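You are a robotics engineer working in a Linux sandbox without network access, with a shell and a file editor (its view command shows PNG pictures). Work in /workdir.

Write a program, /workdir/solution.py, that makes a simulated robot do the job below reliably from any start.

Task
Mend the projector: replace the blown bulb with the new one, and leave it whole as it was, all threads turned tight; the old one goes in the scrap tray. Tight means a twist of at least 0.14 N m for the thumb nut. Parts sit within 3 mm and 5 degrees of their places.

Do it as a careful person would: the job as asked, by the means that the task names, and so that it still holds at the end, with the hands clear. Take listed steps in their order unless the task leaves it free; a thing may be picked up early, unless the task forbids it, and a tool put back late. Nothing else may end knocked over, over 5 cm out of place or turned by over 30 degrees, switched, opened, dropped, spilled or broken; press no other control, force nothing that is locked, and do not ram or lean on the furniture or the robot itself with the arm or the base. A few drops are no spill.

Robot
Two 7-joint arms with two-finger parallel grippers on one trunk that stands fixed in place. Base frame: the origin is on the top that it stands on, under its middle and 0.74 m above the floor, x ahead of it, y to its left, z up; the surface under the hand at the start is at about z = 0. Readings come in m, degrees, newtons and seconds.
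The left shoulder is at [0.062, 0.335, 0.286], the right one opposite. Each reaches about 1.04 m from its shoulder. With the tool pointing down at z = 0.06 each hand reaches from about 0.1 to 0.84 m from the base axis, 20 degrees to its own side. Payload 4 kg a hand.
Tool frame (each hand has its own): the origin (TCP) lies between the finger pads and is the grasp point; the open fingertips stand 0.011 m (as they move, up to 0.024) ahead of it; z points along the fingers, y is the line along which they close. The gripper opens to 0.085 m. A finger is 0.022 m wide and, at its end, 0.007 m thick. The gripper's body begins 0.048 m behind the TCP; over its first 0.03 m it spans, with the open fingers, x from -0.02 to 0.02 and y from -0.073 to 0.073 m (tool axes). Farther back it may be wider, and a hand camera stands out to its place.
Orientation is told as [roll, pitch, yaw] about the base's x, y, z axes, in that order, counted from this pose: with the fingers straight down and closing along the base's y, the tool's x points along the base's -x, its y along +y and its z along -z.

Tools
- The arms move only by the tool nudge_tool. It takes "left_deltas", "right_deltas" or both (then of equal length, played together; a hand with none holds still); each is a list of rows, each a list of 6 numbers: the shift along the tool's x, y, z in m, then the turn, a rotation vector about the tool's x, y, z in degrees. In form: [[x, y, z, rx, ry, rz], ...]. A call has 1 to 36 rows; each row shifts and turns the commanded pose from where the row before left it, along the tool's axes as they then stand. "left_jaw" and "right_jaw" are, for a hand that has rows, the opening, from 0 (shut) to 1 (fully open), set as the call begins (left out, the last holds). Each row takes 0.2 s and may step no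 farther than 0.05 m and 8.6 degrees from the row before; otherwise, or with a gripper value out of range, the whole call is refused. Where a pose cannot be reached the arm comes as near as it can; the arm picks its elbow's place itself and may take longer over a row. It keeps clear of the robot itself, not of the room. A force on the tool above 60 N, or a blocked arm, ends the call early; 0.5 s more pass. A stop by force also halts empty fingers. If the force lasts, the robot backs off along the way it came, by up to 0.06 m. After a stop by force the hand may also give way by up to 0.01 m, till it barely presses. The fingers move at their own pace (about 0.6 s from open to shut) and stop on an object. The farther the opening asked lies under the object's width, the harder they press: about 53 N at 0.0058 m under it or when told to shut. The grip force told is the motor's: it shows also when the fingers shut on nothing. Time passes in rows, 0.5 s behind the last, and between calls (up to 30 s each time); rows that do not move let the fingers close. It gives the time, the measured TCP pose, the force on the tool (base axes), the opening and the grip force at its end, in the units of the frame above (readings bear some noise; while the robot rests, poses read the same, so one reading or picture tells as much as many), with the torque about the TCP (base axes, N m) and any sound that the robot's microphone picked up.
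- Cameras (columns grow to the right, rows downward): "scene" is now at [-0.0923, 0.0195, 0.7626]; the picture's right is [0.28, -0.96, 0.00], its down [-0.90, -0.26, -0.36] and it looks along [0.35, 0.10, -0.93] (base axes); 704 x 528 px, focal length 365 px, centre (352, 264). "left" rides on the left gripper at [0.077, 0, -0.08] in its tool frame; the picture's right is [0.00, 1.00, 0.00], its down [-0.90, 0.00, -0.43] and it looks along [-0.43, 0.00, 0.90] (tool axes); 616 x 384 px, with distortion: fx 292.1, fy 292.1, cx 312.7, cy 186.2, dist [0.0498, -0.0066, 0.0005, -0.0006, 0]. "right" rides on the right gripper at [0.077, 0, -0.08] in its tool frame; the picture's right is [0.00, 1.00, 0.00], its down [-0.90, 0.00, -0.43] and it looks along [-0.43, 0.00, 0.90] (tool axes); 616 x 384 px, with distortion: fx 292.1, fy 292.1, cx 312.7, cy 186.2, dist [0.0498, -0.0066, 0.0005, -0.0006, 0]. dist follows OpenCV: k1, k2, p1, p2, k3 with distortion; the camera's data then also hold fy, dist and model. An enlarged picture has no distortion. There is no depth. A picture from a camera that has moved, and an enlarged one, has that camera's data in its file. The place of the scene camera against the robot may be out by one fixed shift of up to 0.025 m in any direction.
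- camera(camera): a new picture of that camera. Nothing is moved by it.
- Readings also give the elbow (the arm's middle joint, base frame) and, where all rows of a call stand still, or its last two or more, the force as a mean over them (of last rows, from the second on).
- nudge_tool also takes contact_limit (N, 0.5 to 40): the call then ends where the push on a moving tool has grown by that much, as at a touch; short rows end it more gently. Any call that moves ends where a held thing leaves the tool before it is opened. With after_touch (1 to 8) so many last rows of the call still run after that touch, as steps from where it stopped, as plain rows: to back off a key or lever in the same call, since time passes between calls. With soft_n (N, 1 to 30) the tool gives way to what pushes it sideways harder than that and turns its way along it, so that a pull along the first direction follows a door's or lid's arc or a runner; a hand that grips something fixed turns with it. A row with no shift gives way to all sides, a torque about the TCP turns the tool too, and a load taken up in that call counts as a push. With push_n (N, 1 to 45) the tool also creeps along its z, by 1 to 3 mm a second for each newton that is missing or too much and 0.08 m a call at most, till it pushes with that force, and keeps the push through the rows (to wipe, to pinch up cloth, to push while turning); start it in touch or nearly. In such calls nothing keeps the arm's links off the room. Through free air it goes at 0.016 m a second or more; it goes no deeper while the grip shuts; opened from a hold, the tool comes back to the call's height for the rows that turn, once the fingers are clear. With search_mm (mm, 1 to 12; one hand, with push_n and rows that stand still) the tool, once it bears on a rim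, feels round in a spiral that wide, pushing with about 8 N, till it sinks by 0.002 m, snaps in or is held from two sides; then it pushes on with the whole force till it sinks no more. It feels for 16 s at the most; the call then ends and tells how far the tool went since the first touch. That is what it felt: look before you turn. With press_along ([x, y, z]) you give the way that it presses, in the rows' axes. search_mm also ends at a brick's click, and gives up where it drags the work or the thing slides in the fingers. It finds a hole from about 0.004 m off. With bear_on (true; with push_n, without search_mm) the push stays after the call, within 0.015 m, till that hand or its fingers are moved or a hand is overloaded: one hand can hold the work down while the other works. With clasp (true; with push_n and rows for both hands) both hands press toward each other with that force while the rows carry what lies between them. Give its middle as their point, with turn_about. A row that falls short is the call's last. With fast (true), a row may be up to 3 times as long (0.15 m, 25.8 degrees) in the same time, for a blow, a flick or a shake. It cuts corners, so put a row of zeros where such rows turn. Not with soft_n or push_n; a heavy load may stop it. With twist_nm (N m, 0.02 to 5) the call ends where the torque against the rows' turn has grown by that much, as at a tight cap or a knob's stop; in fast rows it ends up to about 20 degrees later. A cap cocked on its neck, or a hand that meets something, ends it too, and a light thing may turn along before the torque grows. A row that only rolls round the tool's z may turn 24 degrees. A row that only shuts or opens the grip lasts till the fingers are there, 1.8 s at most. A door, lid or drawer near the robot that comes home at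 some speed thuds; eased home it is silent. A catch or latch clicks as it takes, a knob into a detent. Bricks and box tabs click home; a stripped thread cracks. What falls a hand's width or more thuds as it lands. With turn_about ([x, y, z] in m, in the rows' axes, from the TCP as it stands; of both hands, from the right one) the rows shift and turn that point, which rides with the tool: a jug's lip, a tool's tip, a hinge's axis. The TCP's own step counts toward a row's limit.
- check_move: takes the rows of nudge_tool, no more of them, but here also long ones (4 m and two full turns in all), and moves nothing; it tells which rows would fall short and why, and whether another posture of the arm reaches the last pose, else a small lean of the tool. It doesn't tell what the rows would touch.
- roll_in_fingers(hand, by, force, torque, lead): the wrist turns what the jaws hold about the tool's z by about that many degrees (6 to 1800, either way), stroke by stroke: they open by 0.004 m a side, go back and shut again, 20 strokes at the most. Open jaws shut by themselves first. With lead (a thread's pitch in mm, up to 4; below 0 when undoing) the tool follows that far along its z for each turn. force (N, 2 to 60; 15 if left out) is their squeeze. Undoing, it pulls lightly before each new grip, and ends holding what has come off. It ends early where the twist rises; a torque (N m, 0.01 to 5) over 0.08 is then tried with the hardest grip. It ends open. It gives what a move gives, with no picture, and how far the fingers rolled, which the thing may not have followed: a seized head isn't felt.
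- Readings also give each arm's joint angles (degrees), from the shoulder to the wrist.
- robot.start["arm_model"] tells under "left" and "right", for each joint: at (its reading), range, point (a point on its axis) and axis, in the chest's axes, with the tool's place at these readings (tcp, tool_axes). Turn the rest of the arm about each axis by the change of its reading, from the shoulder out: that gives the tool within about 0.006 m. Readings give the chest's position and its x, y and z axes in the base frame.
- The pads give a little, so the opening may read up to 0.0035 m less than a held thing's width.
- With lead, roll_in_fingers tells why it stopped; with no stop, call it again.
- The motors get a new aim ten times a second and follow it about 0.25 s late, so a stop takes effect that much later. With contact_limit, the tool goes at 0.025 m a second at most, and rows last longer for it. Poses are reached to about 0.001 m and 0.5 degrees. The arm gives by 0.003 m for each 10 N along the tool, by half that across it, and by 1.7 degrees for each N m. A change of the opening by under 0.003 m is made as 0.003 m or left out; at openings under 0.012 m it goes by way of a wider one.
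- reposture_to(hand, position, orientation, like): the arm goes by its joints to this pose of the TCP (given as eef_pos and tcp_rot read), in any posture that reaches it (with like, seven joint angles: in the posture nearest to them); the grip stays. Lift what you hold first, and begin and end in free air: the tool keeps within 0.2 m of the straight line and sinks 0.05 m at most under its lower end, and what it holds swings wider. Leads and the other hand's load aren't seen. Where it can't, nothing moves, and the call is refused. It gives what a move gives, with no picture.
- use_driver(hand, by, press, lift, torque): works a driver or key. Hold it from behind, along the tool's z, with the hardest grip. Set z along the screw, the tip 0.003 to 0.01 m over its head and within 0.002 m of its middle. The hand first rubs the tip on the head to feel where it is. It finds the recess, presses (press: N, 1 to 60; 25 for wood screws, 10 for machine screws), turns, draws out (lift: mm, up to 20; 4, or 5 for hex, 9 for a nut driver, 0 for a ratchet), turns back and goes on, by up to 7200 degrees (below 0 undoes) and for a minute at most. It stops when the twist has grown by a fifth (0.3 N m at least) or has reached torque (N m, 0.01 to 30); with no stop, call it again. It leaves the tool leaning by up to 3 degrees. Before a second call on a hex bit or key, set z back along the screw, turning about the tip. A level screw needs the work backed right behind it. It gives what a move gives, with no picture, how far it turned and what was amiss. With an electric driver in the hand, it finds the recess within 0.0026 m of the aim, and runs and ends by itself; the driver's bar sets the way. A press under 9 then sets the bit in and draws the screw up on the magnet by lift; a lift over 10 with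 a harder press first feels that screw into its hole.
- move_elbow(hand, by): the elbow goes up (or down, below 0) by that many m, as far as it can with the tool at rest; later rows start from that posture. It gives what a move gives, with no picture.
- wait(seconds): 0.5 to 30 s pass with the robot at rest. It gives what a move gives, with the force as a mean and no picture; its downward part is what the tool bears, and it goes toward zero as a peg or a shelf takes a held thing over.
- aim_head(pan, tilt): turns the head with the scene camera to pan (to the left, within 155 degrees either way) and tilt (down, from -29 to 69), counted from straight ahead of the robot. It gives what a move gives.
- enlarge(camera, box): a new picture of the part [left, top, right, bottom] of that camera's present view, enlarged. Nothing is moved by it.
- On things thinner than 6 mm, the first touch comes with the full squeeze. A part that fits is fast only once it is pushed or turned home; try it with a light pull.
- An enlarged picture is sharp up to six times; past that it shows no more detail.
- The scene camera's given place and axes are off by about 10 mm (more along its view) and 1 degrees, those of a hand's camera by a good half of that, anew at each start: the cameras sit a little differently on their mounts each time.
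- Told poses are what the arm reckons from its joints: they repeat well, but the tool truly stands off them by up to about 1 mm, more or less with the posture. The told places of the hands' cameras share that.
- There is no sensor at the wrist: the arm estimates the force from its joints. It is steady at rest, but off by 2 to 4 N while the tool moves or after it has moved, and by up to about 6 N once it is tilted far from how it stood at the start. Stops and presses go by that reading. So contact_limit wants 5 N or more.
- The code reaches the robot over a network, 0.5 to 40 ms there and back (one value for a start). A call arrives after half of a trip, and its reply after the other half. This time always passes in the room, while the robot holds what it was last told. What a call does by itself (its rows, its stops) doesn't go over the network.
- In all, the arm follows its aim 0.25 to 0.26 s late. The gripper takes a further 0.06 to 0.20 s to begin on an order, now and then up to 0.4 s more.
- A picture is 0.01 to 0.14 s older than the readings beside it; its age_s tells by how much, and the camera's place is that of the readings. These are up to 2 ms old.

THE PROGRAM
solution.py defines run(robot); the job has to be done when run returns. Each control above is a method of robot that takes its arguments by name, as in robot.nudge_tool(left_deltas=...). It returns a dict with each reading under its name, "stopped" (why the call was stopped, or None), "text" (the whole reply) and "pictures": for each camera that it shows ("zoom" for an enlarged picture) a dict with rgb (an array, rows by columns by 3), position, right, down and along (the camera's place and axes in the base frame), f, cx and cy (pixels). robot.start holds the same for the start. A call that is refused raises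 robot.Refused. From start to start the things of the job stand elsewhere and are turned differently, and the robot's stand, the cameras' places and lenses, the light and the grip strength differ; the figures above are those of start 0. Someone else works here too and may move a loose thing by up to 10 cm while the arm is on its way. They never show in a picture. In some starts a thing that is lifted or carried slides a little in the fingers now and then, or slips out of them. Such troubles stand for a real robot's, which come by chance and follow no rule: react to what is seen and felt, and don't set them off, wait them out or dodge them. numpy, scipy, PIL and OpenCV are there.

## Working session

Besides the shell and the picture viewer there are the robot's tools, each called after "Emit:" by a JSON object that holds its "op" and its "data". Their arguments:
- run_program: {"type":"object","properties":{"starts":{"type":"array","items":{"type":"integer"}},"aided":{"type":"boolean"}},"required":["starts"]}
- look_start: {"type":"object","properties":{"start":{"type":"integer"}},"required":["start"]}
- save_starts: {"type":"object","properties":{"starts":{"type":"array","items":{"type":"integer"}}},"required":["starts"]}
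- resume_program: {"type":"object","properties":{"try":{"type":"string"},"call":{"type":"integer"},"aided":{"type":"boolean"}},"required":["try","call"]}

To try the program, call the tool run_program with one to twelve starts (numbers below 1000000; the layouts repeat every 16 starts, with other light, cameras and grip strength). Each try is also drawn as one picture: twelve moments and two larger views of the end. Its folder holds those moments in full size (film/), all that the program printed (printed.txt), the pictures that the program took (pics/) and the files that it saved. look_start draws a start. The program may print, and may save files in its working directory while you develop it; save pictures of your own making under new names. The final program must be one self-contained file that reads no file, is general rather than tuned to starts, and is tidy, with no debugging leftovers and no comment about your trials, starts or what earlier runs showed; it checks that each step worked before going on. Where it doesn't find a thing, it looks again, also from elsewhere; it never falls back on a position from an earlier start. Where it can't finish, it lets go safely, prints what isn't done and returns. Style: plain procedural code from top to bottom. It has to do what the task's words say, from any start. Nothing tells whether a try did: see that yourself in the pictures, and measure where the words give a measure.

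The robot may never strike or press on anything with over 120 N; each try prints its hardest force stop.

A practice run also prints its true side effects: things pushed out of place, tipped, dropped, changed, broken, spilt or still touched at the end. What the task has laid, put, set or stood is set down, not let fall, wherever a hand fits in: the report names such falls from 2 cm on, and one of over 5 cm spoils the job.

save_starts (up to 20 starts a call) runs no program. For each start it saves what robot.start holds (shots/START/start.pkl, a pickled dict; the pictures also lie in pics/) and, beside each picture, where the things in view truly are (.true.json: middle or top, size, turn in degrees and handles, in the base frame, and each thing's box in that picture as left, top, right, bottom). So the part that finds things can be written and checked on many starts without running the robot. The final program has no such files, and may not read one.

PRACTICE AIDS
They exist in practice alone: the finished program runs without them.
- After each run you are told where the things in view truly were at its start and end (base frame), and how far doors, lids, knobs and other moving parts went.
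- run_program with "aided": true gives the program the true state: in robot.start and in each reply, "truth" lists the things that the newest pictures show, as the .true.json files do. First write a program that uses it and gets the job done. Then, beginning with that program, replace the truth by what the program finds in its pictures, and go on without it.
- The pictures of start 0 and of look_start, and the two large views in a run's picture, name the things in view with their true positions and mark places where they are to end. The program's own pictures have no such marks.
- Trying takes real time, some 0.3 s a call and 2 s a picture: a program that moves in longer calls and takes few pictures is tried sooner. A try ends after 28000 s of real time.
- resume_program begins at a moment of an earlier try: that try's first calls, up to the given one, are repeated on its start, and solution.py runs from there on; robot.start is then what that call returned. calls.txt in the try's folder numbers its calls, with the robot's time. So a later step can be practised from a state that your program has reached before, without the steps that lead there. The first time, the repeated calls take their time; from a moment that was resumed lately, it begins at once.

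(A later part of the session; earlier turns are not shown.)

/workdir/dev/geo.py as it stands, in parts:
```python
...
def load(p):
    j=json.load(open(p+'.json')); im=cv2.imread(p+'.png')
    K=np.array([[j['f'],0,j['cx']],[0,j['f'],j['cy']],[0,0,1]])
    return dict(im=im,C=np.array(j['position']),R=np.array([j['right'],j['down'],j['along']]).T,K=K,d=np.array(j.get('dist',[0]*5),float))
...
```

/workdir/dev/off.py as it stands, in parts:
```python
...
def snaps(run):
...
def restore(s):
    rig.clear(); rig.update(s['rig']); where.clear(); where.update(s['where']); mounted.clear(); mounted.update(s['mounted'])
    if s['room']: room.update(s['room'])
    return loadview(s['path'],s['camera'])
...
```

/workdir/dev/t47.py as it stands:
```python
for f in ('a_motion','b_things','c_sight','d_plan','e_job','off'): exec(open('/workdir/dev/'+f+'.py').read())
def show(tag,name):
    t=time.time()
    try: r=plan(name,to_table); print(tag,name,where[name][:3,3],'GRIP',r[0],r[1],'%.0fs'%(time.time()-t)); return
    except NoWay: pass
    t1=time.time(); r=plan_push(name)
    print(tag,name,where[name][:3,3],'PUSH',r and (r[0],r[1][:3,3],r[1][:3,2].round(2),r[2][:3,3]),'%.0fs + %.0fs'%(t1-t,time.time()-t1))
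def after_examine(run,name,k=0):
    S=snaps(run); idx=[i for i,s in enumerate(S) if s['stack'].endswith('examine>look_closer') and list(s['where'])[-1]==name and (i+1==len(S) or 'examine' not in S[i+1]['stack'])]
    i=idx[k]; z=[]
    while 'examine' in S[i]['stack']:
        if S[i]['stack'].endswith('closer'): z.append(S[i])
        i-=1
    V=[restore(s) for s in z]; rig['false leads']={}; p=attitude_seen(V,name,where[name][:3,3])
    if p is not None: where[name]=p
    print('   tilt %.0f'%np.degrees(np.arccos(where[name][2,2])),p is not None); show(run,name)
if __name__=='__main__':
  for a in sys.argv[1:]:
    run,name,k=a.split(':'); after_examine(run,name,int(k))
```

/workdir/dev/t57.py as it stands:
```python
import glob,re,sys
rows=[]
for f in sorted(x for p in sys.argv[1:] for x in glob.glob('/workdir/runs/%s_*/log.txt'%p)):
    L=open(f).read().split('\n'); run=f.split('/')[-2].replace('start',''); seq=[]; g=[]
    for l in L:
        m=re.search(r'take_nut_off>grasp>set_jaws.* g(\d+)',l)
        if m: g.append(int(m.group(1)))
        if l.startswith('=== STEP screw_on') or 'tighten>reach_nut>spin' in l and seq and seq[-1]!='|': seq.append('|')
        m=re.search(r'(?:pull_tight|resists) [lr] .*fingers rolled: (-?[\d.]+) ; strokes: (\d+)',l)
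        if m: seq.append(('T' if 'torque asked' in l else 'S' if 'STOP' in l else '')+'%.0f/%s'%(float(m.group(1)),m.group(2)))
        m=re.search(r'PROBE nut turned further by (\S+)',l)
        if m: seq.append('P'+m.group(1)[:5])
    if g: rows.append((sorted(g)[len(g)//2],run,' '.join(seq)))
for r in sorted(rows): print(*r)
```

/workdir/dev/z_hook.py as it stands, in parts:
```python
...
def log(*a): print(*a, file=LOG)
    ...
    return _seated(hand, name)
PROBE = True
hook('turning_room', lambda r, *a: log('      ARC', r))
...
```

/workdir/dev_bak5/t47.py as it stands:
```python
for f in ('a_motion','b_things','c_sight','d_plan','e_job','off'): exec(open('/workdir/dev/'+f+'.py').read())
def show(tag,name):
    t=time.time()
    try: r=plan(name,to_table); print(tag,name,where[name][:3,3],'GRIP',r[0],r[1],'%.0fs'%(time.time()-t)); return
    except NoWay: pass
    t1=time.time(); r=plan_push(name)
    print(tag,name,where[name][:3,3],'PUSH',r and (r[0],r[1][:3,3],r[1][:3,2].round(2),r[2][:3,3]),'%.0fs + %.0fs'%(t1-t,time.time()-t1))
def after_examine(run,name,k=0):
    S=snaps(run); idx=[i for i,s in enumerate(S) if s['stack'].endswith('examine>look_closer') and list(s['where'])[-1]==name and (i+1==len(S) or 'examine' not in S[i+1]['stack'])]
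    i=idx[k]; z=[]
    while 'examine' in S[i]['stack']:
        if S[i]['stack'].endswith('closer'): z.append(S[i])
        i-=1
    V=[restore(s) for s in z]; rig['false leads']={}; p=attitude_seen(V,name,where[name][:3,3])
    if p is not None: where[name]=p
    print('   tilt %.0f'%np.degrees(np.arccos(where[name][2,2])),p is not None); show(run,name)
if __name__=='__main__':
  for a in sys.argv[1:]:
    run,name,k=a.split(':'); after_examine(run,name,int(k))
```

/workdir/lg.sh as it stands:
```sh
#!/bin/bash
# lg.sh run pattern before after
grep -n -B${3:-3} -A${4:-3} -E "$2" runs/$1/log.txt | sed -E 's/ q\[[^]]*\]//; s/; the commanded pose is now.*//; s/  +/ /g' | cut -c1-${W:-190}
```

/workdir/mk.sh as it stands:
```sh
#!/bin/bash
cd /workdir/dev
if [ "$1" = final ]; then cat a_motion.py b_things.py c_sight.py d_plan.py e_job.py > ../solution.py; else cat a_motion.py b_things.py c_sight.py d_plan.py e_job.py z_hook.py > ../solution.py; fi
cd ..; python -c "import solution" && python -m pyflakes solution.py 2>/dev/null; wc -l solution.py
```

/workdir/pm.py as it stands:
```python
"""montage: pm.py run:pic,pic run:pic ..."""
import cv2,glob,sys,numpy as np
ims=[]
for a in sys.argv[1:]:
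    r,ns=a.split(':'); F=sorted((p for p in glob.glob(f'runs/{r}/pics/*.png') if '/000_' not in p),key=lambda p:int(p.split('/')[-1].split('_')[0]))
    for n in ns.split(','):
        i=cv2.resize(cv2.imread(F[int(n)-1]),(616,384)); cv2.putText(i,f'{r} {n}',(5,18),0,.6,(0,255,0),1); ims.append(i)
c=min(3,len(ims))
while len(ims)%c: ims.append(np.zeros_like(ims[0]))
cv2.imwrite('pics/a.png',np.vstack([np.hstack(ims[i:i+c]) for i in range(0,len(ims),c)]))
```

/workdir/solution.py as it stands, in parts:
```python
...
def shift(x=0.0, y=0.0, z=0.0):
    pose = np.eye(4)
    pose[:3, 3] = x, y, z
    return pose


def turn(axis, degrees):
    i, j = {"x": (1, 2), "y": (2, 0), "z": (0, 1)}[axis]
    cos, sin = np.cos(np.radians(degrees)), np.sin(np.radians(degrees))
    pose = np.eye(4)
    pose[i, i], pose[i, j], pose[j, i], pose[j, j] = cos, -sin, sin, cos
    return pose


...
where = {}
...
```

Emit:
{"op": "run_program", "data": {"starts": [136,140,147,103,108,148], "aided": true}}

```text
start 136: the program ran to its end; ended at 1204 s after 595 calls; force stops 0; side effects: none; picture: runs/030_start136/film.png
truly, at the start (base frame, m): lamp hood middle [0.2, 0.185, 0.113], turned 90.0 degrees; new bulb middle [0.319, 0.08, 0.013], turned -147.0 degrees; thumb nut middle [0.22, 0.14, 0.155], turned 90.0 degrees; thumb nut middle [0.18, 0.23, 0.155], turned 90.0 degrees; proj scrap top [0.23, -0.156, 0.004], turned 116.0 degrees; slide projector middle [0.2, 0.136, 0.08], turned 90.0 degrees; scrap tray middle [0.23, -0.156, 0.014], turned 116.0 degrees
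truly, at the end (base frame, m): lamp hood middle [0.2, 0.184, 0.113], turned 90.0 degrees; new bulb middle [0.199, 0.193, 0.108], turned 51.0 degrees; thumb nut middle [0.219, 0.14, 0.155], turned 89.0 degrees; thumb nut middle [0.179, 0.23, 0.155], turned 69.0 degrees; blown bulb middle [0.244, -0.15, 0.017], turned 130.0 degrees; proj scrap top [0.23, -0.156, 0.004], turned 116.0 degrees
The projector is mended.

start 140: the program ran to its end; ended at 1413 s after 601 calls; force stops 0; side effects: none; picture: runs/030_start140/film.png
truly, at the start (base frame, m): lamp hood middle [0.15, -0.035, 0.113], turned -90.0 degrees; new bulb middle [0.126, -0.183, 0.013], turned 13.0 degrees; thumb nut middle [0.13, 0.01, 0.155], turned -90.0 degrees; thumb nut middle [0.17, -0.08, 0.155], turned -90.0 degrees; proj scrap top [0.202, 0.254, 0.004], turned -93.0 degrees; leaflet middle [0.47, 0.09, 0.133], turned -86.0 degrees; bulb holder middle [0.14, -0.245, 0.009], turned -90.0 degrees
truly, at the end (base frame, m): lamp hood middle [0.15, -0.036, 0.113], turned -90.0 degrees; new bulb middle [0.15, -0.043, 0.108], turned 102.0 degrees; thumb nut middle [0.13, 0.01, 0.155], turned 113.0 degrees; thumb nut middle [0.17, -0.08, 0.155], turned -138.0 degrees; blown bulb middle [0.208, 0.244, 0.017], turned 31.0 degrees; proj scrap top [0.202, 0.254, 0.004], turned -93.0 degrees
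The projector is mended.

start 147: the program ran to its end; ended at 1335 s after 600 calls; force stops 0; side effects: none; picture: runs/030_start147/film.png
truly, at the start (base frame, m): lamp hood middle [0.15, -0.035, 0.113], turned -90.0 degrees; new bulb middle [0.234, -0.215, 0.013], turned -104.0 degrees; thumb nut middle [0.13, 0.01, 0.155], turned -90.0 degrees; thumb nut middle [0.17, -0.08, 0.155], turned -90.0 degrees; proj scrap top [0.276, 0.303, 0.004], turned -79.0 degrees; leaflet middle [0.431, -0.133, 0.133], turned -103.0 degrees; slide projector middle [0.15, 0.014, 0.08], turned -90.0 degrees; scrap tray middle [0.276, 0.303, 0.014], turned -79.0 degrees
truly, at the end (base frame, m): lamp hood middle [0.15, -0.036, 0.113], turned -90.0 degrees; new bulb middle [0.15, -0.043, 0.108], turned 104.0 degrees; thumb nut middle [0.13, 0.01, 0.155], turned -41.0 degrees; thumb nut middle [0.17, -0.08, 0.155], turned 159.0 degrees; blown bulb middle [0.276, 0.287, 0.017], turned 171.0 degrees; proj scrap top [0.276, 0.303, 0.004], turned -79.0 degrees
The projector is mended.

start 103: the program ran to its end; ended at 1208 s after 563 calls; force stops 0; side effects: none; picture: runs/030_start103/film.png
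truly, at the start (base frame, m): lamp hood middle [0.2, -0.015, 0.113], turned 90.0 degrees; new bulb middle [0.109, 0.146, 0.013], turned 90.0 degrees; thumb nut middle [0.22, -0.06, 0.155], turned 90.0 degrees; thumb nut middle [0.18, 0.03, 0.155], turned 90.0 degrees; proj scrap top [0.271, -0.322, 0.004], turned 96.0 degrees; scrap tray middle [0.271, -0.322, 0.014], turned 96.0 degrees; slide projector middle [0.2, -0.064, 0.08], turned 90.0 degrees; bulb holder middle [0.21, 0.195, 0.009], turned 90.0 degrees
truly, at the end (base frame, m): lamp hood middle [0.2, -0.014, 0.113], turned 90.0 degrees; new bulb middle [0.2, -0.007, 0.108], turned -24.0 degrees; thumb nut middle [0.22, -0.06, 0.155], turned -23.0 degrees; thumb nut middle [0.18, 0.03, 0.155], turned 132.0 degrees; blown bulb middle [0.283, -0.307, 0.017], turned -49.0 degrees; proj scrap top [0.271, -0.322, 0.004], turned 96.0 degrees
The projector is mended.

start 108: the program ran to its end; ended at 1350 s after 593 calls; force stops 0; side effects: none; picture: runs/030_start108/film.png
truly, at the start (base frame, m): lamp hood middle [0.15, -0.035, 0.113], turned -90.0 degrees; new bulb middle [0.126, -0.183, 0.013], turned 13.0 degrees; thumb nut middle [0.13, 0.01, 0.155], turned -90.0 degrees; thumb nut middle [0.17, -0.08, 0.155], turned -90.0 degrees; proj scrap top [0.202, 0.254, 0.004], turned -93.0 degrees; leaflet middle [0.47, 0.09, 0.133], turned -86.0 degrees; slide projector middle [0.15, 0.014, 0.08], turned -90.0 degrees; scrap tray middle [0.202, 0.254, 0.014], turned -93.0 degrees; bulb holder middle [0.14, -0.245, 0.009], turned -90.0 degrees
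truly, at the end (base frame, m): lamp hood middle [0.15, -0.035, 0.113], turned -90.0 degrees; new bulb middle [0.15, -0.043, 0.108], turned 118.0 degrees; thumb nut middle [0.13, 0.01, 0.155], turned -48.0 degrees; thumb nut middle [0.17, -0.08, 0.155], turned -140.0 degrees; blown bulb middle [0.207, 0.237, 0.017], turned 29.0 degrees; proj scrap top [0.202, 0.254, 0.004], turned -93.0 degrees
Trouble: it found no way there; nothing moved
Trouble: it found no way there; nothing moved
The projector is mended.

start 148: the program ran to its end; ended at 1326 s after 576 calls; force stops 0; side effects: none; picture: runs/030_start148/film.png
truly, at the start (base frame, m): lamp hood middle [0.15, -0.035, 0.113], turned -90.0 degrees; new bulb middle [0.004, -0.144, 0.013], turned 100.0 degrees; thumb nut middle [0.13, 0.01, 0.155], turned -90.0 degrees; thumb nut middle [0.17, -0.08, 0.155], turned -90.0 degrees; proj scrap top [0.211, 0.302, 0.004], turned -66.0 degrees; leaflet middle [0.482, -0.09, 0.133], turned -109.0 degrees
truly, at the end (base frame, m): lamp hood middle [0.15, -0.035, 0.113], turned -90.0 degrees; new bulb middle [0.15, -0.043, 0.108], turned -166.0 degrees; thumb nut middle [0.13, 0.01, 0.155], turned -25.0 degrees; thumb nut middle [0.17, -0.08, 0.155], turned 126.0 degrees; blown bulb middle [0.222, 0.288, 0.017], turned -150.0 degrees; proj scrap top [0.211, 0.302, 0.004], turned -66.0 degrees
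The projector is mended.
```

```bash
cd /workdir && python dev/t57.py 030 | cut -c1-140; grep -h "PROBE" runs/030_*/log.txt | awk '{printf "%s ", $8}'; echo; grep -h "heard" runs/030_*/log.txt | grep -o "heard.*" | sort | uniq -c; W=230 ./lg.sh 030_start108 "REFUSED" 2 4 | grep -v "pic \|TRUE" | head -20
```

```text
38 030_136 | T14/2 T11/2 P0.0 | T1/2 T1/2 P1.0
41 030_140 | T1/2 T1/2 P1.0 | T8/2 T2/2 P0.0
43 030_147 | T0/2 T1/2 P0.0 | T0/2 T1/2 P0.0
49 030_108 | T2/2 T1/2 P0.0 | T1/2 T2/2 P0.0
49 030_148 | T2/2 T2/2 P1.0 | T1/2 T2/2 P1.0
54 030_103 | T2/2 T1/2 P1.0 | T2/2 T2/2 P1.0
0.155 0.155 0.155 0.155 0.155 0.155 0.155 0.155 0.155 0.155 0.155 0.155 
      6 heard: pop
      6 heard: snap
141- 182.3 stand_up>set_on_table>bring>travel l [306.2, -258.5, 146.7] [12.8, -34.3, -98.9] F[0, -1, 0] M0.09 w24.8 g29 
142- 187.6 stand_up>set_on_table>bring>travel l [338.9, -313.3, 112.5] [45.1, 9.2, -153.4] F[0, 0, -1] M-0.03 w24.8 g28 
143:REFUSED stand_up>set_on_table>bring>travel reposture_to {'hand': 'left', 'position': [0.3468, -0.3396, 0.1011], 'orientation': [0.08, 60.1, 140.07], 'like': [80.7, 55.1, 0.0, 94.7, -60.8, -40.4, 30.4]} it found no way there; n
144-!!! TROUBLE it found no way there; nothing moved
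145- 189.1 recover l [339.0, -313.3, 112.6] [45.1, 9.2, -153.4] F[0, 0, -1] M-0.03 w24.8 g28 
146- 193.7 recover l [338.9, -312.8, 213.1] [45.1, 9.2, -153.4] F[-1, -1, 0] M0.13 w24.8 g29 
147- 201.2 recover>set_on_table>bring>travel l [332.0, -265.8, 169.2] [38.0, 2.5, -150.3] F[1, 0, 0] M-0.03 w24.8 g28 
148:REFUSED recover>set_on_table>bring>travel reposture_to {'hand': 'left', 'position': [0.3359, -0.303, 0.1257], 'orientation': [39.6, 34.75, -164.22], 'like': [93.5, 48.5, 22.7, 97.8, -79.1, -16.4, -2.5]} it found no way there; 
149- 202.7 recover l [331.8, -266.3, 169.3] [38.0, 2.5, -150.3] F[1, 0, 0] M-0.03 w24.8 g28 
150- 207.3 recover l [332.4, -267.5, 268.9] [37.6, 2.7, -149.9] F[0, 0, -1] M0.00 w24.8 g29 
151- 218.5 recover>set_on_table>bring>travel l [294.8, -276.1, 386.8] [49.0, 0.7, -157.6] F[0, 0, 1] M-0.08 w24.5 g29 
152- 220.8 recover>set_on_table>bring>travel l [409.7, -267.3, 299.3] [37.0, 45.8, -179.1] F[-1, 0, 0] M0.13 w24.5 g29 
```

```bash
cd /workdir && sed -i 's/^PROBE = True/PROBE = False/' dev/z_hook.py && ./mk.sh final && awk 'length>120' solution.py | wc -l && grep -c "truth\|log(\|pickle" solution.py; rm -rf dev_bak6 && cp -r dev dev_bak6 && cp solution.py /tmp/final_v2.py && md5sum solution.py && sed -n '/^def resists/,/^# ---/p' solution.py
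```

```text
1956 solution.py
0
3
9a99f17369a9f1bb3b7a65a336ab2f51  solution.py
def resists(hand):
    """Turn a nut on by a short stroke. Returns whether it withstood the twist that makes it tight."""
    start = aim(hand)
    reply = command("roll_in_fingers", hand=hand, by=40, force=25, torque=TIGHT, lead=1000 * PITCH)
    rig["aim"][hand] = measured(hand)
    set_jaws(hand, NUT["width"] + 0.009)
    true_up(hand, start)
    return "torque asked" in (reply["stopped"] or "")


def seated(hand, name):
    """Feel with the fingertips whether the top of a nut is as low as it should be."""
    top = home(name)[2, 3] + NUT["half"][2] + fingertip(0.013)
    move(hand, raised(aim(hand), top + 0.012 - aim(hand)[2, 3]), stride=0.015)
    set_jaws(hand, 0.013)
    feel_down(hand, top - 0.005, 6, 0.002)
    above = measured(hand)[2, 3] - top
    move(hand, raised(aim(hand), HOVER), stride=0.015)
    return abs(above) < 0.003


def tighten(name):
    """Run a nut down with a soft grip till it resists, then pull it tight with a firm grip till the
    fingers slide on it. Returns whether it sits tight on the hood."""
    hand, stroke = reach_nut(name, 1)
    turned_by = (THREAD - rig["rise"][name]) / PITCH * 360
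    while turned_by < 4000:
        grasp(hand, name, NUT["width"], squeeze=0.004)
        rise = max(rig["rise"][name] - stroke / 360 * PITCH, 0)
        move(hand, raised(aim(hand), -0.001))
        spin(hand, stroke, advance=rig["rise"][name] - rise)
        rig["rise"][name], turned_by = rise, turned_by + stroke
        wind_back(hand, name, stroke)
        if turned_by > 2400 and resists(hand) and resists(hand):
            grasp(hand, name, NUT["width"], squeeze=NUT["width"])
            spin(hand, 40)
            set_jaws(hand, NUT["width"] + 0.009)
            return seated(hand, name)
    move(hand, raised(aim(hand), HOVER), stride=0.015)
    return False


def screw_on(name):
    put_on(name)
    if not tighten(name):
        take_nut_off(name)
        raise RuntimeError("the %s didn't run down its thread" % name)


# ----------------------------------------------------------------------------- the hood and the bulbs
```

Emit:
{"op": "run_program", "data": {"starts": [149,150,151,152,153,154,155,156,157,158,159,160]}}

```text
start 149: the program ran to its end; ended at 1274 s after 599 calls; force stops 0; side effects: none; picture: runs/031_start149/film.png
truly, at the start (base frame, m): lamp hood middle [0.15, 0.135, 0.113], turned 90.0 degrees; new bulb middle [0.229, 0.41, 0.013], turned 51.0 degrees; thumb nut middle [0.17, 0.09, 0.155], turned 90.0 degrees; thumb nut middle [0.13, 0.18, 0.155], turned 90.0 degrees; proj scrap top [0.214, -0.192, 0.004], turned 82.0 degrees
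truly, at the end (base frame, m): lamp hood middle [0.15, 0.136, 0.113], turned 90.0 degrees; new bulb middle [0.15, 0.143, 0.108], turned -51.0 degrees; thumb nut middle [0.17, 0.09, 0.155], turned 35.0 degrees; thumb nut middle [0.13, 0.18, 0.155], turned 51.0 degrees; blown bulb middle [0.222, -0.178, 0.017], turned 150.0 degrees; proj scrap top [0.214, -0.192, 0.004], turned 82.0 degrees
The projector is mended.

start 150: the program ran to its end; ended at 1285 s after 564 calls; force stops 0; side effects: none; picture: runs/031_start150/film.png
truly, at the start (base frame, m): lamp hood middle [0.15, -0.035, 0.113], turned -90.0 degrees; new bulb middle [0.273, -0.112, 0.013], turned 177.0 degrees; thumb nut middle [0.13, 0.01, 0.155], turned -90.0 degrees; thumb nut middle [0.17, -0.08, 0.155], turned -90.0 degrees; proj scrap top [0.307, 0.287, 0.004], turned -82.0 degrees; leaflet middle [0.475, -0.151, 0.133], turned -79.0 degrees; scrap tray middle [0.307, 0.287, 0.014], turned -82.0 degrees; slide projector middle [0.15, 0.014, 0.08], turned -90.0 degrees
truly, at the end (base frame, m): lamp hood middle [0.15, -0.034, 0.113], turned -90.0 degrees; new bulb middle [0.15, -0.043, 0.108], turned -152.0 degrees; thumb nut middle [0.13, 0.01, 0.155], turned -147.0 degrees; thumb nut middle [0.17, -0.08, 0.155], turned -74.0 degrees; blown bulb middle [0.304, 0.267, 0.017], turned -11.0 degrees; proj scrap top [0.307, 0.287, 0.004], turned -82.0 degrees
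The projector is mended.

start 151: the program ran to its end; ended at 1211 s after 551 calls; force stops 0; side effects: none; picture: runs/031_start151/film.png
truly, at the start (base frame, m): lamp hood middle [0.2, -0.015, 0.113], turned 90.0 degrees; new bulb middle [0.109, 0.146, 0.013], turned 90.0 degrees; thumb nut middle [0.22, -0.06, 0.155], turned 90.0 degrees; thumb nut middle [0.18, 0.03, 0.155], turned 90.0 degrees; proj scrap top [0.272, -0.321, 0.004], turned 96.0 degrees; scrap tray middle [0.272, -0.321, 0.014], turned 96.0 degrees; slide projector middle [0.2, -0.064, 0.08], turned 90.0 degrees
truly, at the end (base frame, m): lamp hood middle [0.2, -0.014, 0.113], turned 90.0 degrees; new bulb middle [0.2, -0.007, 0.108], turned -52.0 degrees; thumb nut middle [0.22, -0.06, 0.155], turned -1.0 degrees; thumb nut middle [0.18, 0.03, 0.155], turned -50.0 degrees; blown bulb middle [0.277, -0.316, 0.017], turned -49.0 degrees; proj scrap top [0.272, -0.321, 0.004], turned 96.0 degrees
The projector is mended.

start 152: the program ran to its end; ended at 1189 s after 588 calls; force stops 0; side effects: none; picture: runs/031_start152/film.png
truly, at the start (base frame, m): lamp hood middle [0.2, 0.185, 0.113], turned 90.0 degrees; new bulb middle [0.319, 0.08, 0.013], turned -147.0 degrees; thumb nut middle [0.22, 0.14, 0.155], turned 90.0 degrees; thumb nut middle [0.18, 0.23, 0.155], turned 90.0 degrees; proj scrap top [0.23, -0.156, 0.004], turned 116.0 degrees; slide projector middle [0.2, 0.136, 0.08], turned 90.0 degrees; scrap tray middle [0.23, -0.156, 0.014], turned 116.0 degrees; bulb holder middle [0.21, 0.395, 0.009], turned 90.0 degrees
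truly, at the end (base frame, m): lamp hood middle [0.2, 0.185, 0.113], turned 90.0 degrees; new bulb middle [0.2, 0.193, 0.108], turned -169.0 degrees; thumb nut middle [0.22, 0.14, 0.155], turned 173.0 degrees; thumb nut middle [0.18, 0.23, 0.155], turned -101.0 degrees; blown bulb middle [0.239, -0.155, 0.017], turned -90.0 degrees; proj scrap top [0.23, -0.156, 0.004], turned 116.0 degrees
The projector is mended.

start 153: the program ran to its end; ended at 1216 s after 592 calls; force stops 0; side effects: none; picture: runs/031_start153/film.png
truly, at the start (base frame, m): lamp hood middle [0.2, 0.185, 0.113], turned 90.0 degrees; new bulb middle [0.29, 0.315, 0.013], turned -13.0 degrees; thumb nut middle [0.22, 0.14, 0.155], turned 90.0 degrees; thumb nut middle [0.18, 0.23, 0.155], turned 90.0 degrees; proj scrap top [0.272, -0.173, 0.004], turned 87.0 degrees; slide projector middle [0.2, 0.136, 0.08], turned 90.0 degrees; scrap tray middle [0.272, -0.173, 0.014], turned 87.0 degrees; bulb holder middle [0.21, 0.395, 0.009], turned 90.0 degrees
truly, at the end (base frame, m): lamp hood middle [0.201, 0.185, 0.113], turned 90.0 degrees; new bulb middle [0.2, 0.193, 0.108], turned -169.0 degrees; thumb nut middle [0.22, 0.14, 0.155], turned 58.0 degrees; thumb nut middle [0.18, 0.23, 0.155], turned 98.0 degrees; blown bulb middle [0.28, -0.17, 0.017], turned -50.0 degrees; proj scrap top [0.272, -0.173, 0.004], turned 87.0 degrees
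The projector is mended.

start 154: the program ran to its end; ended at 1311 s after 583 calls; force stops 0; side effects: none; picture: runs/031_start154/film.png
truly, at the start (base frame, m): lamp hood middle [0.2, 0.135, 0.113], turned 90.0 degrees; new bulb middle [0.071, 0.206, 0.013], turned -44.0 degrees; thumb nut middle [0.22, 0.09, 0.155], turned 90.0 degrees; thumb nut middle [0.18, 0.18, 0.155], turned 90.0 degrees; proj scrap top [0.125, -0.179, 0.004], turned 117.0 degrees; slide projector middle [0.2, 0.086, 0.08], turned 90.0 degrees; scrap tray middle [0.125, -0.179, 0.014], turned 117.0 degrees
truly, at the end (base frame, m): lamp hood middle [0.201, 0.135, 0.113], turned 90.0 degrees; new bulb middle [0.2, 0.143, 0.108], turned 136.0 degrees; thumb nut middle [0.22, 0.09, 0.155], turned 34.0 degrees; thumb nut middle [0.18, 0.18, 0.155], turned 47.0 degrees; blown bulb middle [0.141, -0.175, 0.017], turned 111.0 degrees; proj scrap top [0.125, -0.179, 0.004], turned 117.0 degrees
The projector is mended.

start 155: the program ran to its end; ended at 831 s after 532 calls; force stops 0; side effects: none; picture: runs/031_start155/film.png
truly, at the start (base frame, m): lamp hood middle [0.15, 0.135, 0.113], turned 90.0 degrees; new bulb middle [0.019, 0.174, 0.013], turned 103.0 degrees; thumb nut middle [0.17, 0.09, 0.155], turned 90.0 degrees; thumb nut middle [0.13, 0.18, 0.155], turned 90.0 degrees; proj scrap top [0.085, -0.185, 0.004], turned 96.0 degrees; slide projector middle [0.15, 0.086, 0.08], turned 90.0 degrees; bulb holder middle [0.16, 0.345, 0.009], turned 90.0 degrees
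truly, at the end (base frame, m): lamp hood middle [0.15, 0.135, 0.113], turned 90.0 degrees; new bulb middle [0.02, 0.099, 0.013], turned -170.0 degrees; thumb nut middle [0.17, 0.09, 0.155], turned 90.0 degrees; thumb nut middle [0.13, 0.18, 0.155], turned 90.0 degrees; proj scrap top [0.085, -0.185, 0.004], turned 96.0 degrees
Trouble: no hand has room to move the new bulb
Trouble: no hand has room to move the new bulb
Trouble: the new bulb can't be found
Trouble: no hand has room to move the new bulb
Trouble: no hand has room to move the new bulb
Trouble: the new bulb can't be found
Trouble: no hand has room to move the new bulb
Trouble: no hand has room to move the new bulb
Trouble: the new bulb can't be found
Trouble: no hand has room to move the new bulb
Trouble: no hand has room to move the new bulb
Trouble: the new bulb can't be found
Not done: stand the new bulb up; take the front nut off; take the rear nut off; take the hood off; lay the old bulb in the tray; push the new bulb in; put the hood on; screw the front nut tight; screw the rear nut tight; see that the old bulb is still in the tray

start 156: the program ran to its end; ended at 1277 s after 561 calls; force stops 0; side effects: none; picture: runs/031_start156/film.png
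truly, at the start (base frame, m): lamp hood middle [0.15, -0.035, 0.113], turned -90.0 degrees; new bulb middle [0.126, -0.183, 0.013], turned 13.0 degrees; thumb nut middle [0.13, 0.01, 0.155], turned -90.0 degrees; thumb nut middle [0.17, -0.08, 0.155], turned -90.0 degrees; proj scrap top [0.202, 0.254, 0.004], turned -93.0 degrees; leaflet middle [0.47, 0.09, 0.133], turned -86.0 degrees; scrap tray middle [0.202, 0.254, 0.014], turned -93.0 degrees; slide projector middle [0.15, 0.014, 0.08], turned -90.0 degrees
truly, at the end (base frame, m): lamp hood middle [0.15, -0.036, 0.113], turned -90.0 degrees; new bulb middle [0.15, -0.043, 0.108], turned 105.0 degrees; thumb nut middle [0.13, 0.01, 0.155], turned -120.0 degrees; thumb nut middle [0.17, -0.08, 0.155], turned -68.0 degrees; blown bulb middle [0.211, 0.235, 0.017], turned 29.0 degrees; proj scrap top [0.202, 0.254, 0.004], turned -93.0 degrees
The projector is mended.

start 157: the program ran to its end; ended at 1215 s after 573 calls; force stops 0; side effects: none; picture: runs/031_start157/film.png
truly, at the start (base frame, m): lamp hood middle [0.2, 0.185, 0.113], turned 90.0 degrees; new bulb middle [0.295, 0.493, 0.013], turned -49.0 degrees; thumb nut middle [0.22, 0.14, 0.155], turned 90.0 degrees; thumb nut middle [0.18, 0.23, 0.155], turned 90.0 degrees; proj scrap top [0.198, -0.143, 0.004], turned 103.0 degrees; slide projector middle [0.2, 0.136, 0.08], turned 90.0 degrees; bulb holder middle [0.21, 0.395, 0.009], turned 90.0 degrees; scrap tray middle [0.198, -0.143, 0.014], turned 103.0 degrees
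truly, at the end (base frame, m): lamp hood middle [0.2, 0.185, 0.113], turned 90.0 degrees; new bulb middle [0.2, 0.193, 0.108], turned 26.0 degrees; thumb nut middle [0.22, 0.14, 0.155], turned 63.0 degrees; thumb nut middle [0.179, 0.23, 0.155], turned 102.0 degrees; blown bulb middle [0.206, -0.134, 0.017], turned -48.0 degrees; proj scrap top [0.198, -0.143, 0.004], turned 103.0 degrees
The projector is mended.

start 158: the program ran to its end; ended at 1567 s after 727 calls; force stops 0; side effects: none; picture: runs/031_start158/film.png
truly, at the start (base frame, m): lamp hood middle [0.15, 0.135, 0.113], turned 90.0 degrees; new bulb middle [0.286, 0.324, 0.013], turned -83.0 degrees; thumb nut middle [0.17, 0.09, 0.155], turned 90.0 degrees; thumb nut middle [0.13, 0.18, 0.155], turned 90.0 degrees; proj scrap top [0.228, -0.203, 0.004], turned 64.0 degrees; slide projector middle [0.15, 0.086, 0.08], turned 90.0 degrees; scrap tray middle [0.228, -0.203, 0.014], turned 64.0 degrees
truly, at the end (base frame, m): lamp hood middle [0.15, 0.135, 0.113], turned 91.0 degrees; thumb nut middle [0.17, 0.09, 0.155], turned 27.0 degrees; thumb nut middle [0.13, 0.18, 0.155], turned 10.0 degrees; blown bulb middle [0.238, -0.192, 0.017], turned 149.0 degrees; proj scrap top [0.228, -0.203, 0.004], turned 64.0 degrees
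Trouble: the left hand stopped: stopped (left hand): the held thing left the tool; the commanded pose is now the measured one
Trouble: the fingers closed to 0.0 mm on the front nut
The projector is mended.

start 159: the program ran to its end; ended at 1319 s after 568 calls; force stops 0; side effects: none; picture: runs/031_start159/film.png
truly, at the start (base frame, m): lamp hood middle [0.15, -0.035, 0.113], turned -90.0 degrees; new bulb middle [0.224, -0.21, 0.013], turned 5.0 degrees; thumb nut middle [0.13, 0.01, 0.155], turned -90.0 degrees; thumb nut middle [0.17, -0.08, 0.155], turned -90.0 degrees; proj scrap top [0.26, 0.287, 0.004], turned -101.0 degrees; leaflet middle [0.47, -0.071, 0.133], turned -110.0 degrees; scrap tray middle [0.26, 0.287, 0.014], turned -101.0 degrees; slide projector middle [0.15, 0.014, 0.08], turned -90.0 degrees
truly, at the end (base frame, m): lamp hood middle [0.149, -0.035, 0.113], turned -90.0 degrees; new bulb middle [0.15, -0.043, 0.108], turned 100.0 degrees; thumb nut middle [0.13, 0.01, 0.155], turned -58.0 degrees; thumb nut middle [0.17, -0.08, 0.155], turned 148.0 degrees; blown bulb middle [0.271, 0.271, 0.016], turned -169.0 degrees; proj scrap top [0.26, 0.287, 0.004], turned -101.0 degrees
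The projector is mended.

start 160: the program ran to its end; ended at 1420 s after 618 calls; force stops 0; side effects: none; picture: runs/031_start160/film.png
truly, at the start (base frame, m): lamp hood middle [0.15, -0.035, 0.113], turned -90.0 degrees; new bulb middle [0.045, -0.24, 0.013], turned 155.0 degrees; thumb nut middle [0.13, 0.01, 0.155], turned -90.0 degrees; thumb nut middle [0.17, -0.08, 0.155], turned -90.0 degrees; proj scrap top [0.249, 0.281, 0.004], turned -81.0 degrees; leaflet middle [0.405, -0.067, 0.133], turned -97.0 degrees; slide projector middle [0.15, 0.014, 0.08], turned -90.0 degrees; scrap tray middle [0.249, 0.281, 0.014], turned -81.0 degrees; bulb holder middle [0.14, -0.245, 0.009], turned -90.0 degrees
truly, at the end (base frame, m): lamp hood middle [0.151, -0.036, 0.113], turned -90.0 degrees; new bulb middle [0.15, -0.043, 0.108], turned 4.0 degrees; thumb nut middle [0.13, 0.01, 0.155], turned 110.0 degrees; thumb nut middle [0.17, -0.08, 0.155], turned 11.0 degrees; blown bulb middle [0.236, 0.27, 0.017], turned 131.0 degrees; proj scrap top [0.249, 0.281, 0.004], turned -81.0 degrees
Trouble: the fingers closed to 18.8 mm on the new bulb
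The projector is mended.
```

```bash
cd /workdir && grep -n "truth\|log(\|pickle" solution.py | cut -c1-100; python - <<'EOF'
import glob,json
F=sorted((p for p in glob.glob('runs/031_start155/pics/*.json') if '/000_' not in p),key=lambda p:int(p.split('/')[-1].split('_')[0]))
C=[l.split() for l in open('runs/031_start155/calls.txt')]
P=[c for c in C if c[3] in('camera','enlarge')]
for i,f in enumerate(F):
    j=json.load(open(f))
    if 30<i<48: print(i+1,'c'+P[i][0],P[i][1],f.split('/')[-1][:-5].split('_')[1],[round(x,2) for x in j['position']],end=' | ')
EOF
cat > dev/t58.py <<'EOF'
exec(open('/workdir/dev/t47.py').read().split("if __name__")[0])
S=snaps('027_start139'); s=[x for x in S if 'stand_up' in x['stack']][0]; restore(s)
print(where['new bulb'][:3,2:], {k:v[:3,3].round(3).tolist() for k,v in where.items()})
for yaw in (-170,10):
    where['new bulb']=shift(.02,.099,.0125)@turn('z',yaw+180)@turn('y',90); show('y%d'%yaw,'new bulb')
EOF
python dev/t58.py
```

```text
420:    r, g, b = cv2.split(np.log(cv2.GaussianBlur(picture["rgb"].astype(np.float32), (0, 0), 0.8) 
425:    teal, brass = -0.75 * red - 0.5 * yellow, np.maximum(yellow, 12 * (r - np.log(238)))
645:    return np.exp(2 * np.average(np.log(fits), weights=areas)) * whole * setting
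32 c67 92.2 zoom [0.47, -0.33, 0.7] | 33 c68 92.4 zoom [-0.09, 0.0, 0.76] | 34 c69 92.7 zoom [0.47, 0.33, 0.7] | 35 c70 93.3 zoom [0.47, -0.33, 0.7] | 36 c71 93.8 zoom [-0.09, 0.0, 0.76] | 37 c77 112.7 right [-0.07, 0.16, 0.16] | 38 c80 128.7 right [-0.07, 0.16, 0.28] | 39 c83 145.2 right [-0.07, 0.16, 0.4] | 40 c84 145.5 zoom [-0.07, 0.16, 0.4] | 41 c85 145.8 zoom [-0.07, 0.16, 0.4] | 42 c86 146.0 zoom [-0.07, 0.16, 0.4] | 43 c91 155.1 right [0.02, 0.17, 0.33] | 44 c92 155.4 zoom [0.02, 0.17, 0.33] | 45 c93 155.6 scene [-0.09, 0.0, 0.76] | 46 c94 155.8 zoom [-0.09, 0.0, 0.76] | 47 c95 156.0 zoom [-0.09, 0.0, 0.76] | 48 c96 156.3 zoom [-0.09, 0.0, 0.76] | [[ 0.2233  0.016 ]
 [-0.9748  0.1721]
 [ 0.      0.0125]] {'projector': [0.149, 0.135, -0.0], 'tray': [0.081, -0.187, 0.014], 'holder': [0.155, 0.343, 0.009], 'new bulb': [0.016, 0.172, 0.012], 'front nut': [0.17, 0.09, 0.155], 'hood': [0.149, 0.135, 0.113], 'old bulb': [0.149, 0.143, 0.108], 'rear nut': [0.129, 0.18, 0.155]}
y-170 new bulb [0.02   0.099  0.0125] GRIP right 0.025 3s
y10 new bulb [0.02   0.099  0.0125] GRIP right 0.025 3s
```

```bash
cd /workdir && md5sum solution.py /tmp/final_v2.py && wc -l dev/*.py | tail -70 && cat mk.sh && cat runs/031_start155/printed.txt | head -60
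```

```text
9a99f17369a9f1bb3b7a65a336ab2f51  solution.py
9a99f17369a9f1bb3b7a65a336ab2f51  /tmp/final_v2.py
    25 dev/t10.py
    28 dev/t11.py
    15 dev/t12.py
    12 dev/t13.py
    19 dev/t14.py
    15 dev/t15.py
    28 dev/t16.py
    14 dev/t17.py
    21 dev/t18.py
     7 dev/t19.py
    53 dev/t2.py
    16 dev/t20.py
    14 dev/t21.py
    20 dev/t22.py
    15 dev/t23.py
    35 dev/t24.py
    14 dev/t25.py
    16 dev/t26.py
    15 dev/t27.py
    18 dev/t28.py
    20 dev/t29.py
    29 dev/t3.py
    23 dev/t30.py
    18 dev/t31.py
    53 dev/t32.py
    13 dev/t33.py
    31 dev/t34.py
    10 dev/t35.py
    24 dev/t36.py
    14 dev/t37.py
    18 dev/t38.py
    19 dev/t39.py
    17 dev/t4.py
     6 dev/t40.py
    16 dev/t41.py
     9 dev/t42.py
     7 dev/t43.py
    12 dev/t44.py
    27 dev/t45.py
    11 dev/t46.py
    19 dev/t47.py
    16 dev/t48.py
    30 dev/t49.py
    17 dev/t5.py
     7 dev/t50.py
    12 dev/t51.py
    17 dev/t52.py
    37 dev/t53.py
    21 dev/t54.py
    13 dev/t55.py
    11 dev/t56.py
    14 dev/t57.py
     5 dev/t58.py
    22 dev/t6.py
    11 dev/t7.py
    14 dev/t8.py
    59 dev/t9.py
    18 dev/t_fk.py
    13 dev/t_ik.py
    47 dev/x_collect.py
    25 dev/x_collect2.py
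    34 dev/x_nut.py
    29 dev/x_nut2.py
    33 dev/z_drop.py
    75 dev/z_hook.py
    16 dev/z_probe.py
     9 dev/z_push.py
    10 dev/z_resume.py
    29 dev/z_twist.py
  3972 total
#!/bin/bash
cd /workdir/dev
if [ "$1" = final ]; then cat a_motion.py b_things.py c_sight.py d_plan.py e_job.py > ../solution.py; else cat a_motion.py b_things.py c_sight.py d_plan.py e_job.py z_hook.py > ../solution.py; fi
cd ..; python -c "import solution" && python -m pyflakes solution.py 2>/dev/null; wc -l solution.py
Trouble: no hand has room to move the new bulb
Trouble: no hand has room to move the new bulb
Trouble: the new bulb can't be found
Trouble: no hand has room to move the new bulb
Trouble: no hand has room to move the new bulb
Trouble: the new bulb can't be found
Trouble: no hand has room to move the new bulb
Trouble: no hand has room to move the new bulb
Trouble: the new bulb can't be found
Trouble: no hand has room to move the new bulb
Trouble: no hand has room to move the new bulb
Trouble: the new bulb can't be found
Not done: stand the new bulb up; take the front nut off; take the rear nut off; take the hood off; lay the old bulb in the tray; push the new bulb in; put the hood on; screw the front nut tight; screw the rear nut tight; see that the old bulb is still in the tray
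```

```bash
cd /workdir && python pm.py 031_start155:37,39,43 && sed -n 60,110p runs/031_start155/calls.txt | cut -c1-220
```

```text
60 91.0 s camera
61 91.1 s camera
62 91.1 s camera
63 91.7 s enlarge
64 91.7 s enlarge
65 91.8 s enlarge
66 92.1 s enlarge
67 92.2 s enlarge
68 92.4 s enlarge
69 92.7 s enlarge
70 93.3 s enlarge
71 93.8 s enlarge
72 100.8 s nudge_tool
73 106.1 s reposture_to
74 108.7 s reposture_to
75 112.0 s reposture_to
76 112.7 s nudge_tool
77 112.7 s camera
78 123.4 s wait
79 128.7 s nudge_tool
80 128.7 s camera
81 139.9 s wait
82 145.2 s nudge_tool
83 145.2 s camera
84 145.5 s enlarge
85 145.8 s enlarge
86 146.0 s enlarge
87 149.3 s reposture_to
88 151.8 s reposture_to
89 154.2 s reposture_to
90 155.1 s nudge_tool
91 155.1 s camera
92 155.4 s enlarge
93 155.6 s camera
94 155.8 s enlarge
95 156.0 s enlarge
96 156.3 s enlarge
97 156.5 s enlarge
98 156.7 s camera
99 156.9 s enlarge
100 157.0 s enlarge
101 164.1 s reposture_to
102 168.0 s reposture_to
103 169.9 s reposture_to
104 170.6 s nudge_tool
105 170.6 s camera
106 173.2 s reposture_to
107 176.6 s reposture_to
108 180.0 s reposture_to
109 180.7 s nudge_tool
110 180.7 s camera
```

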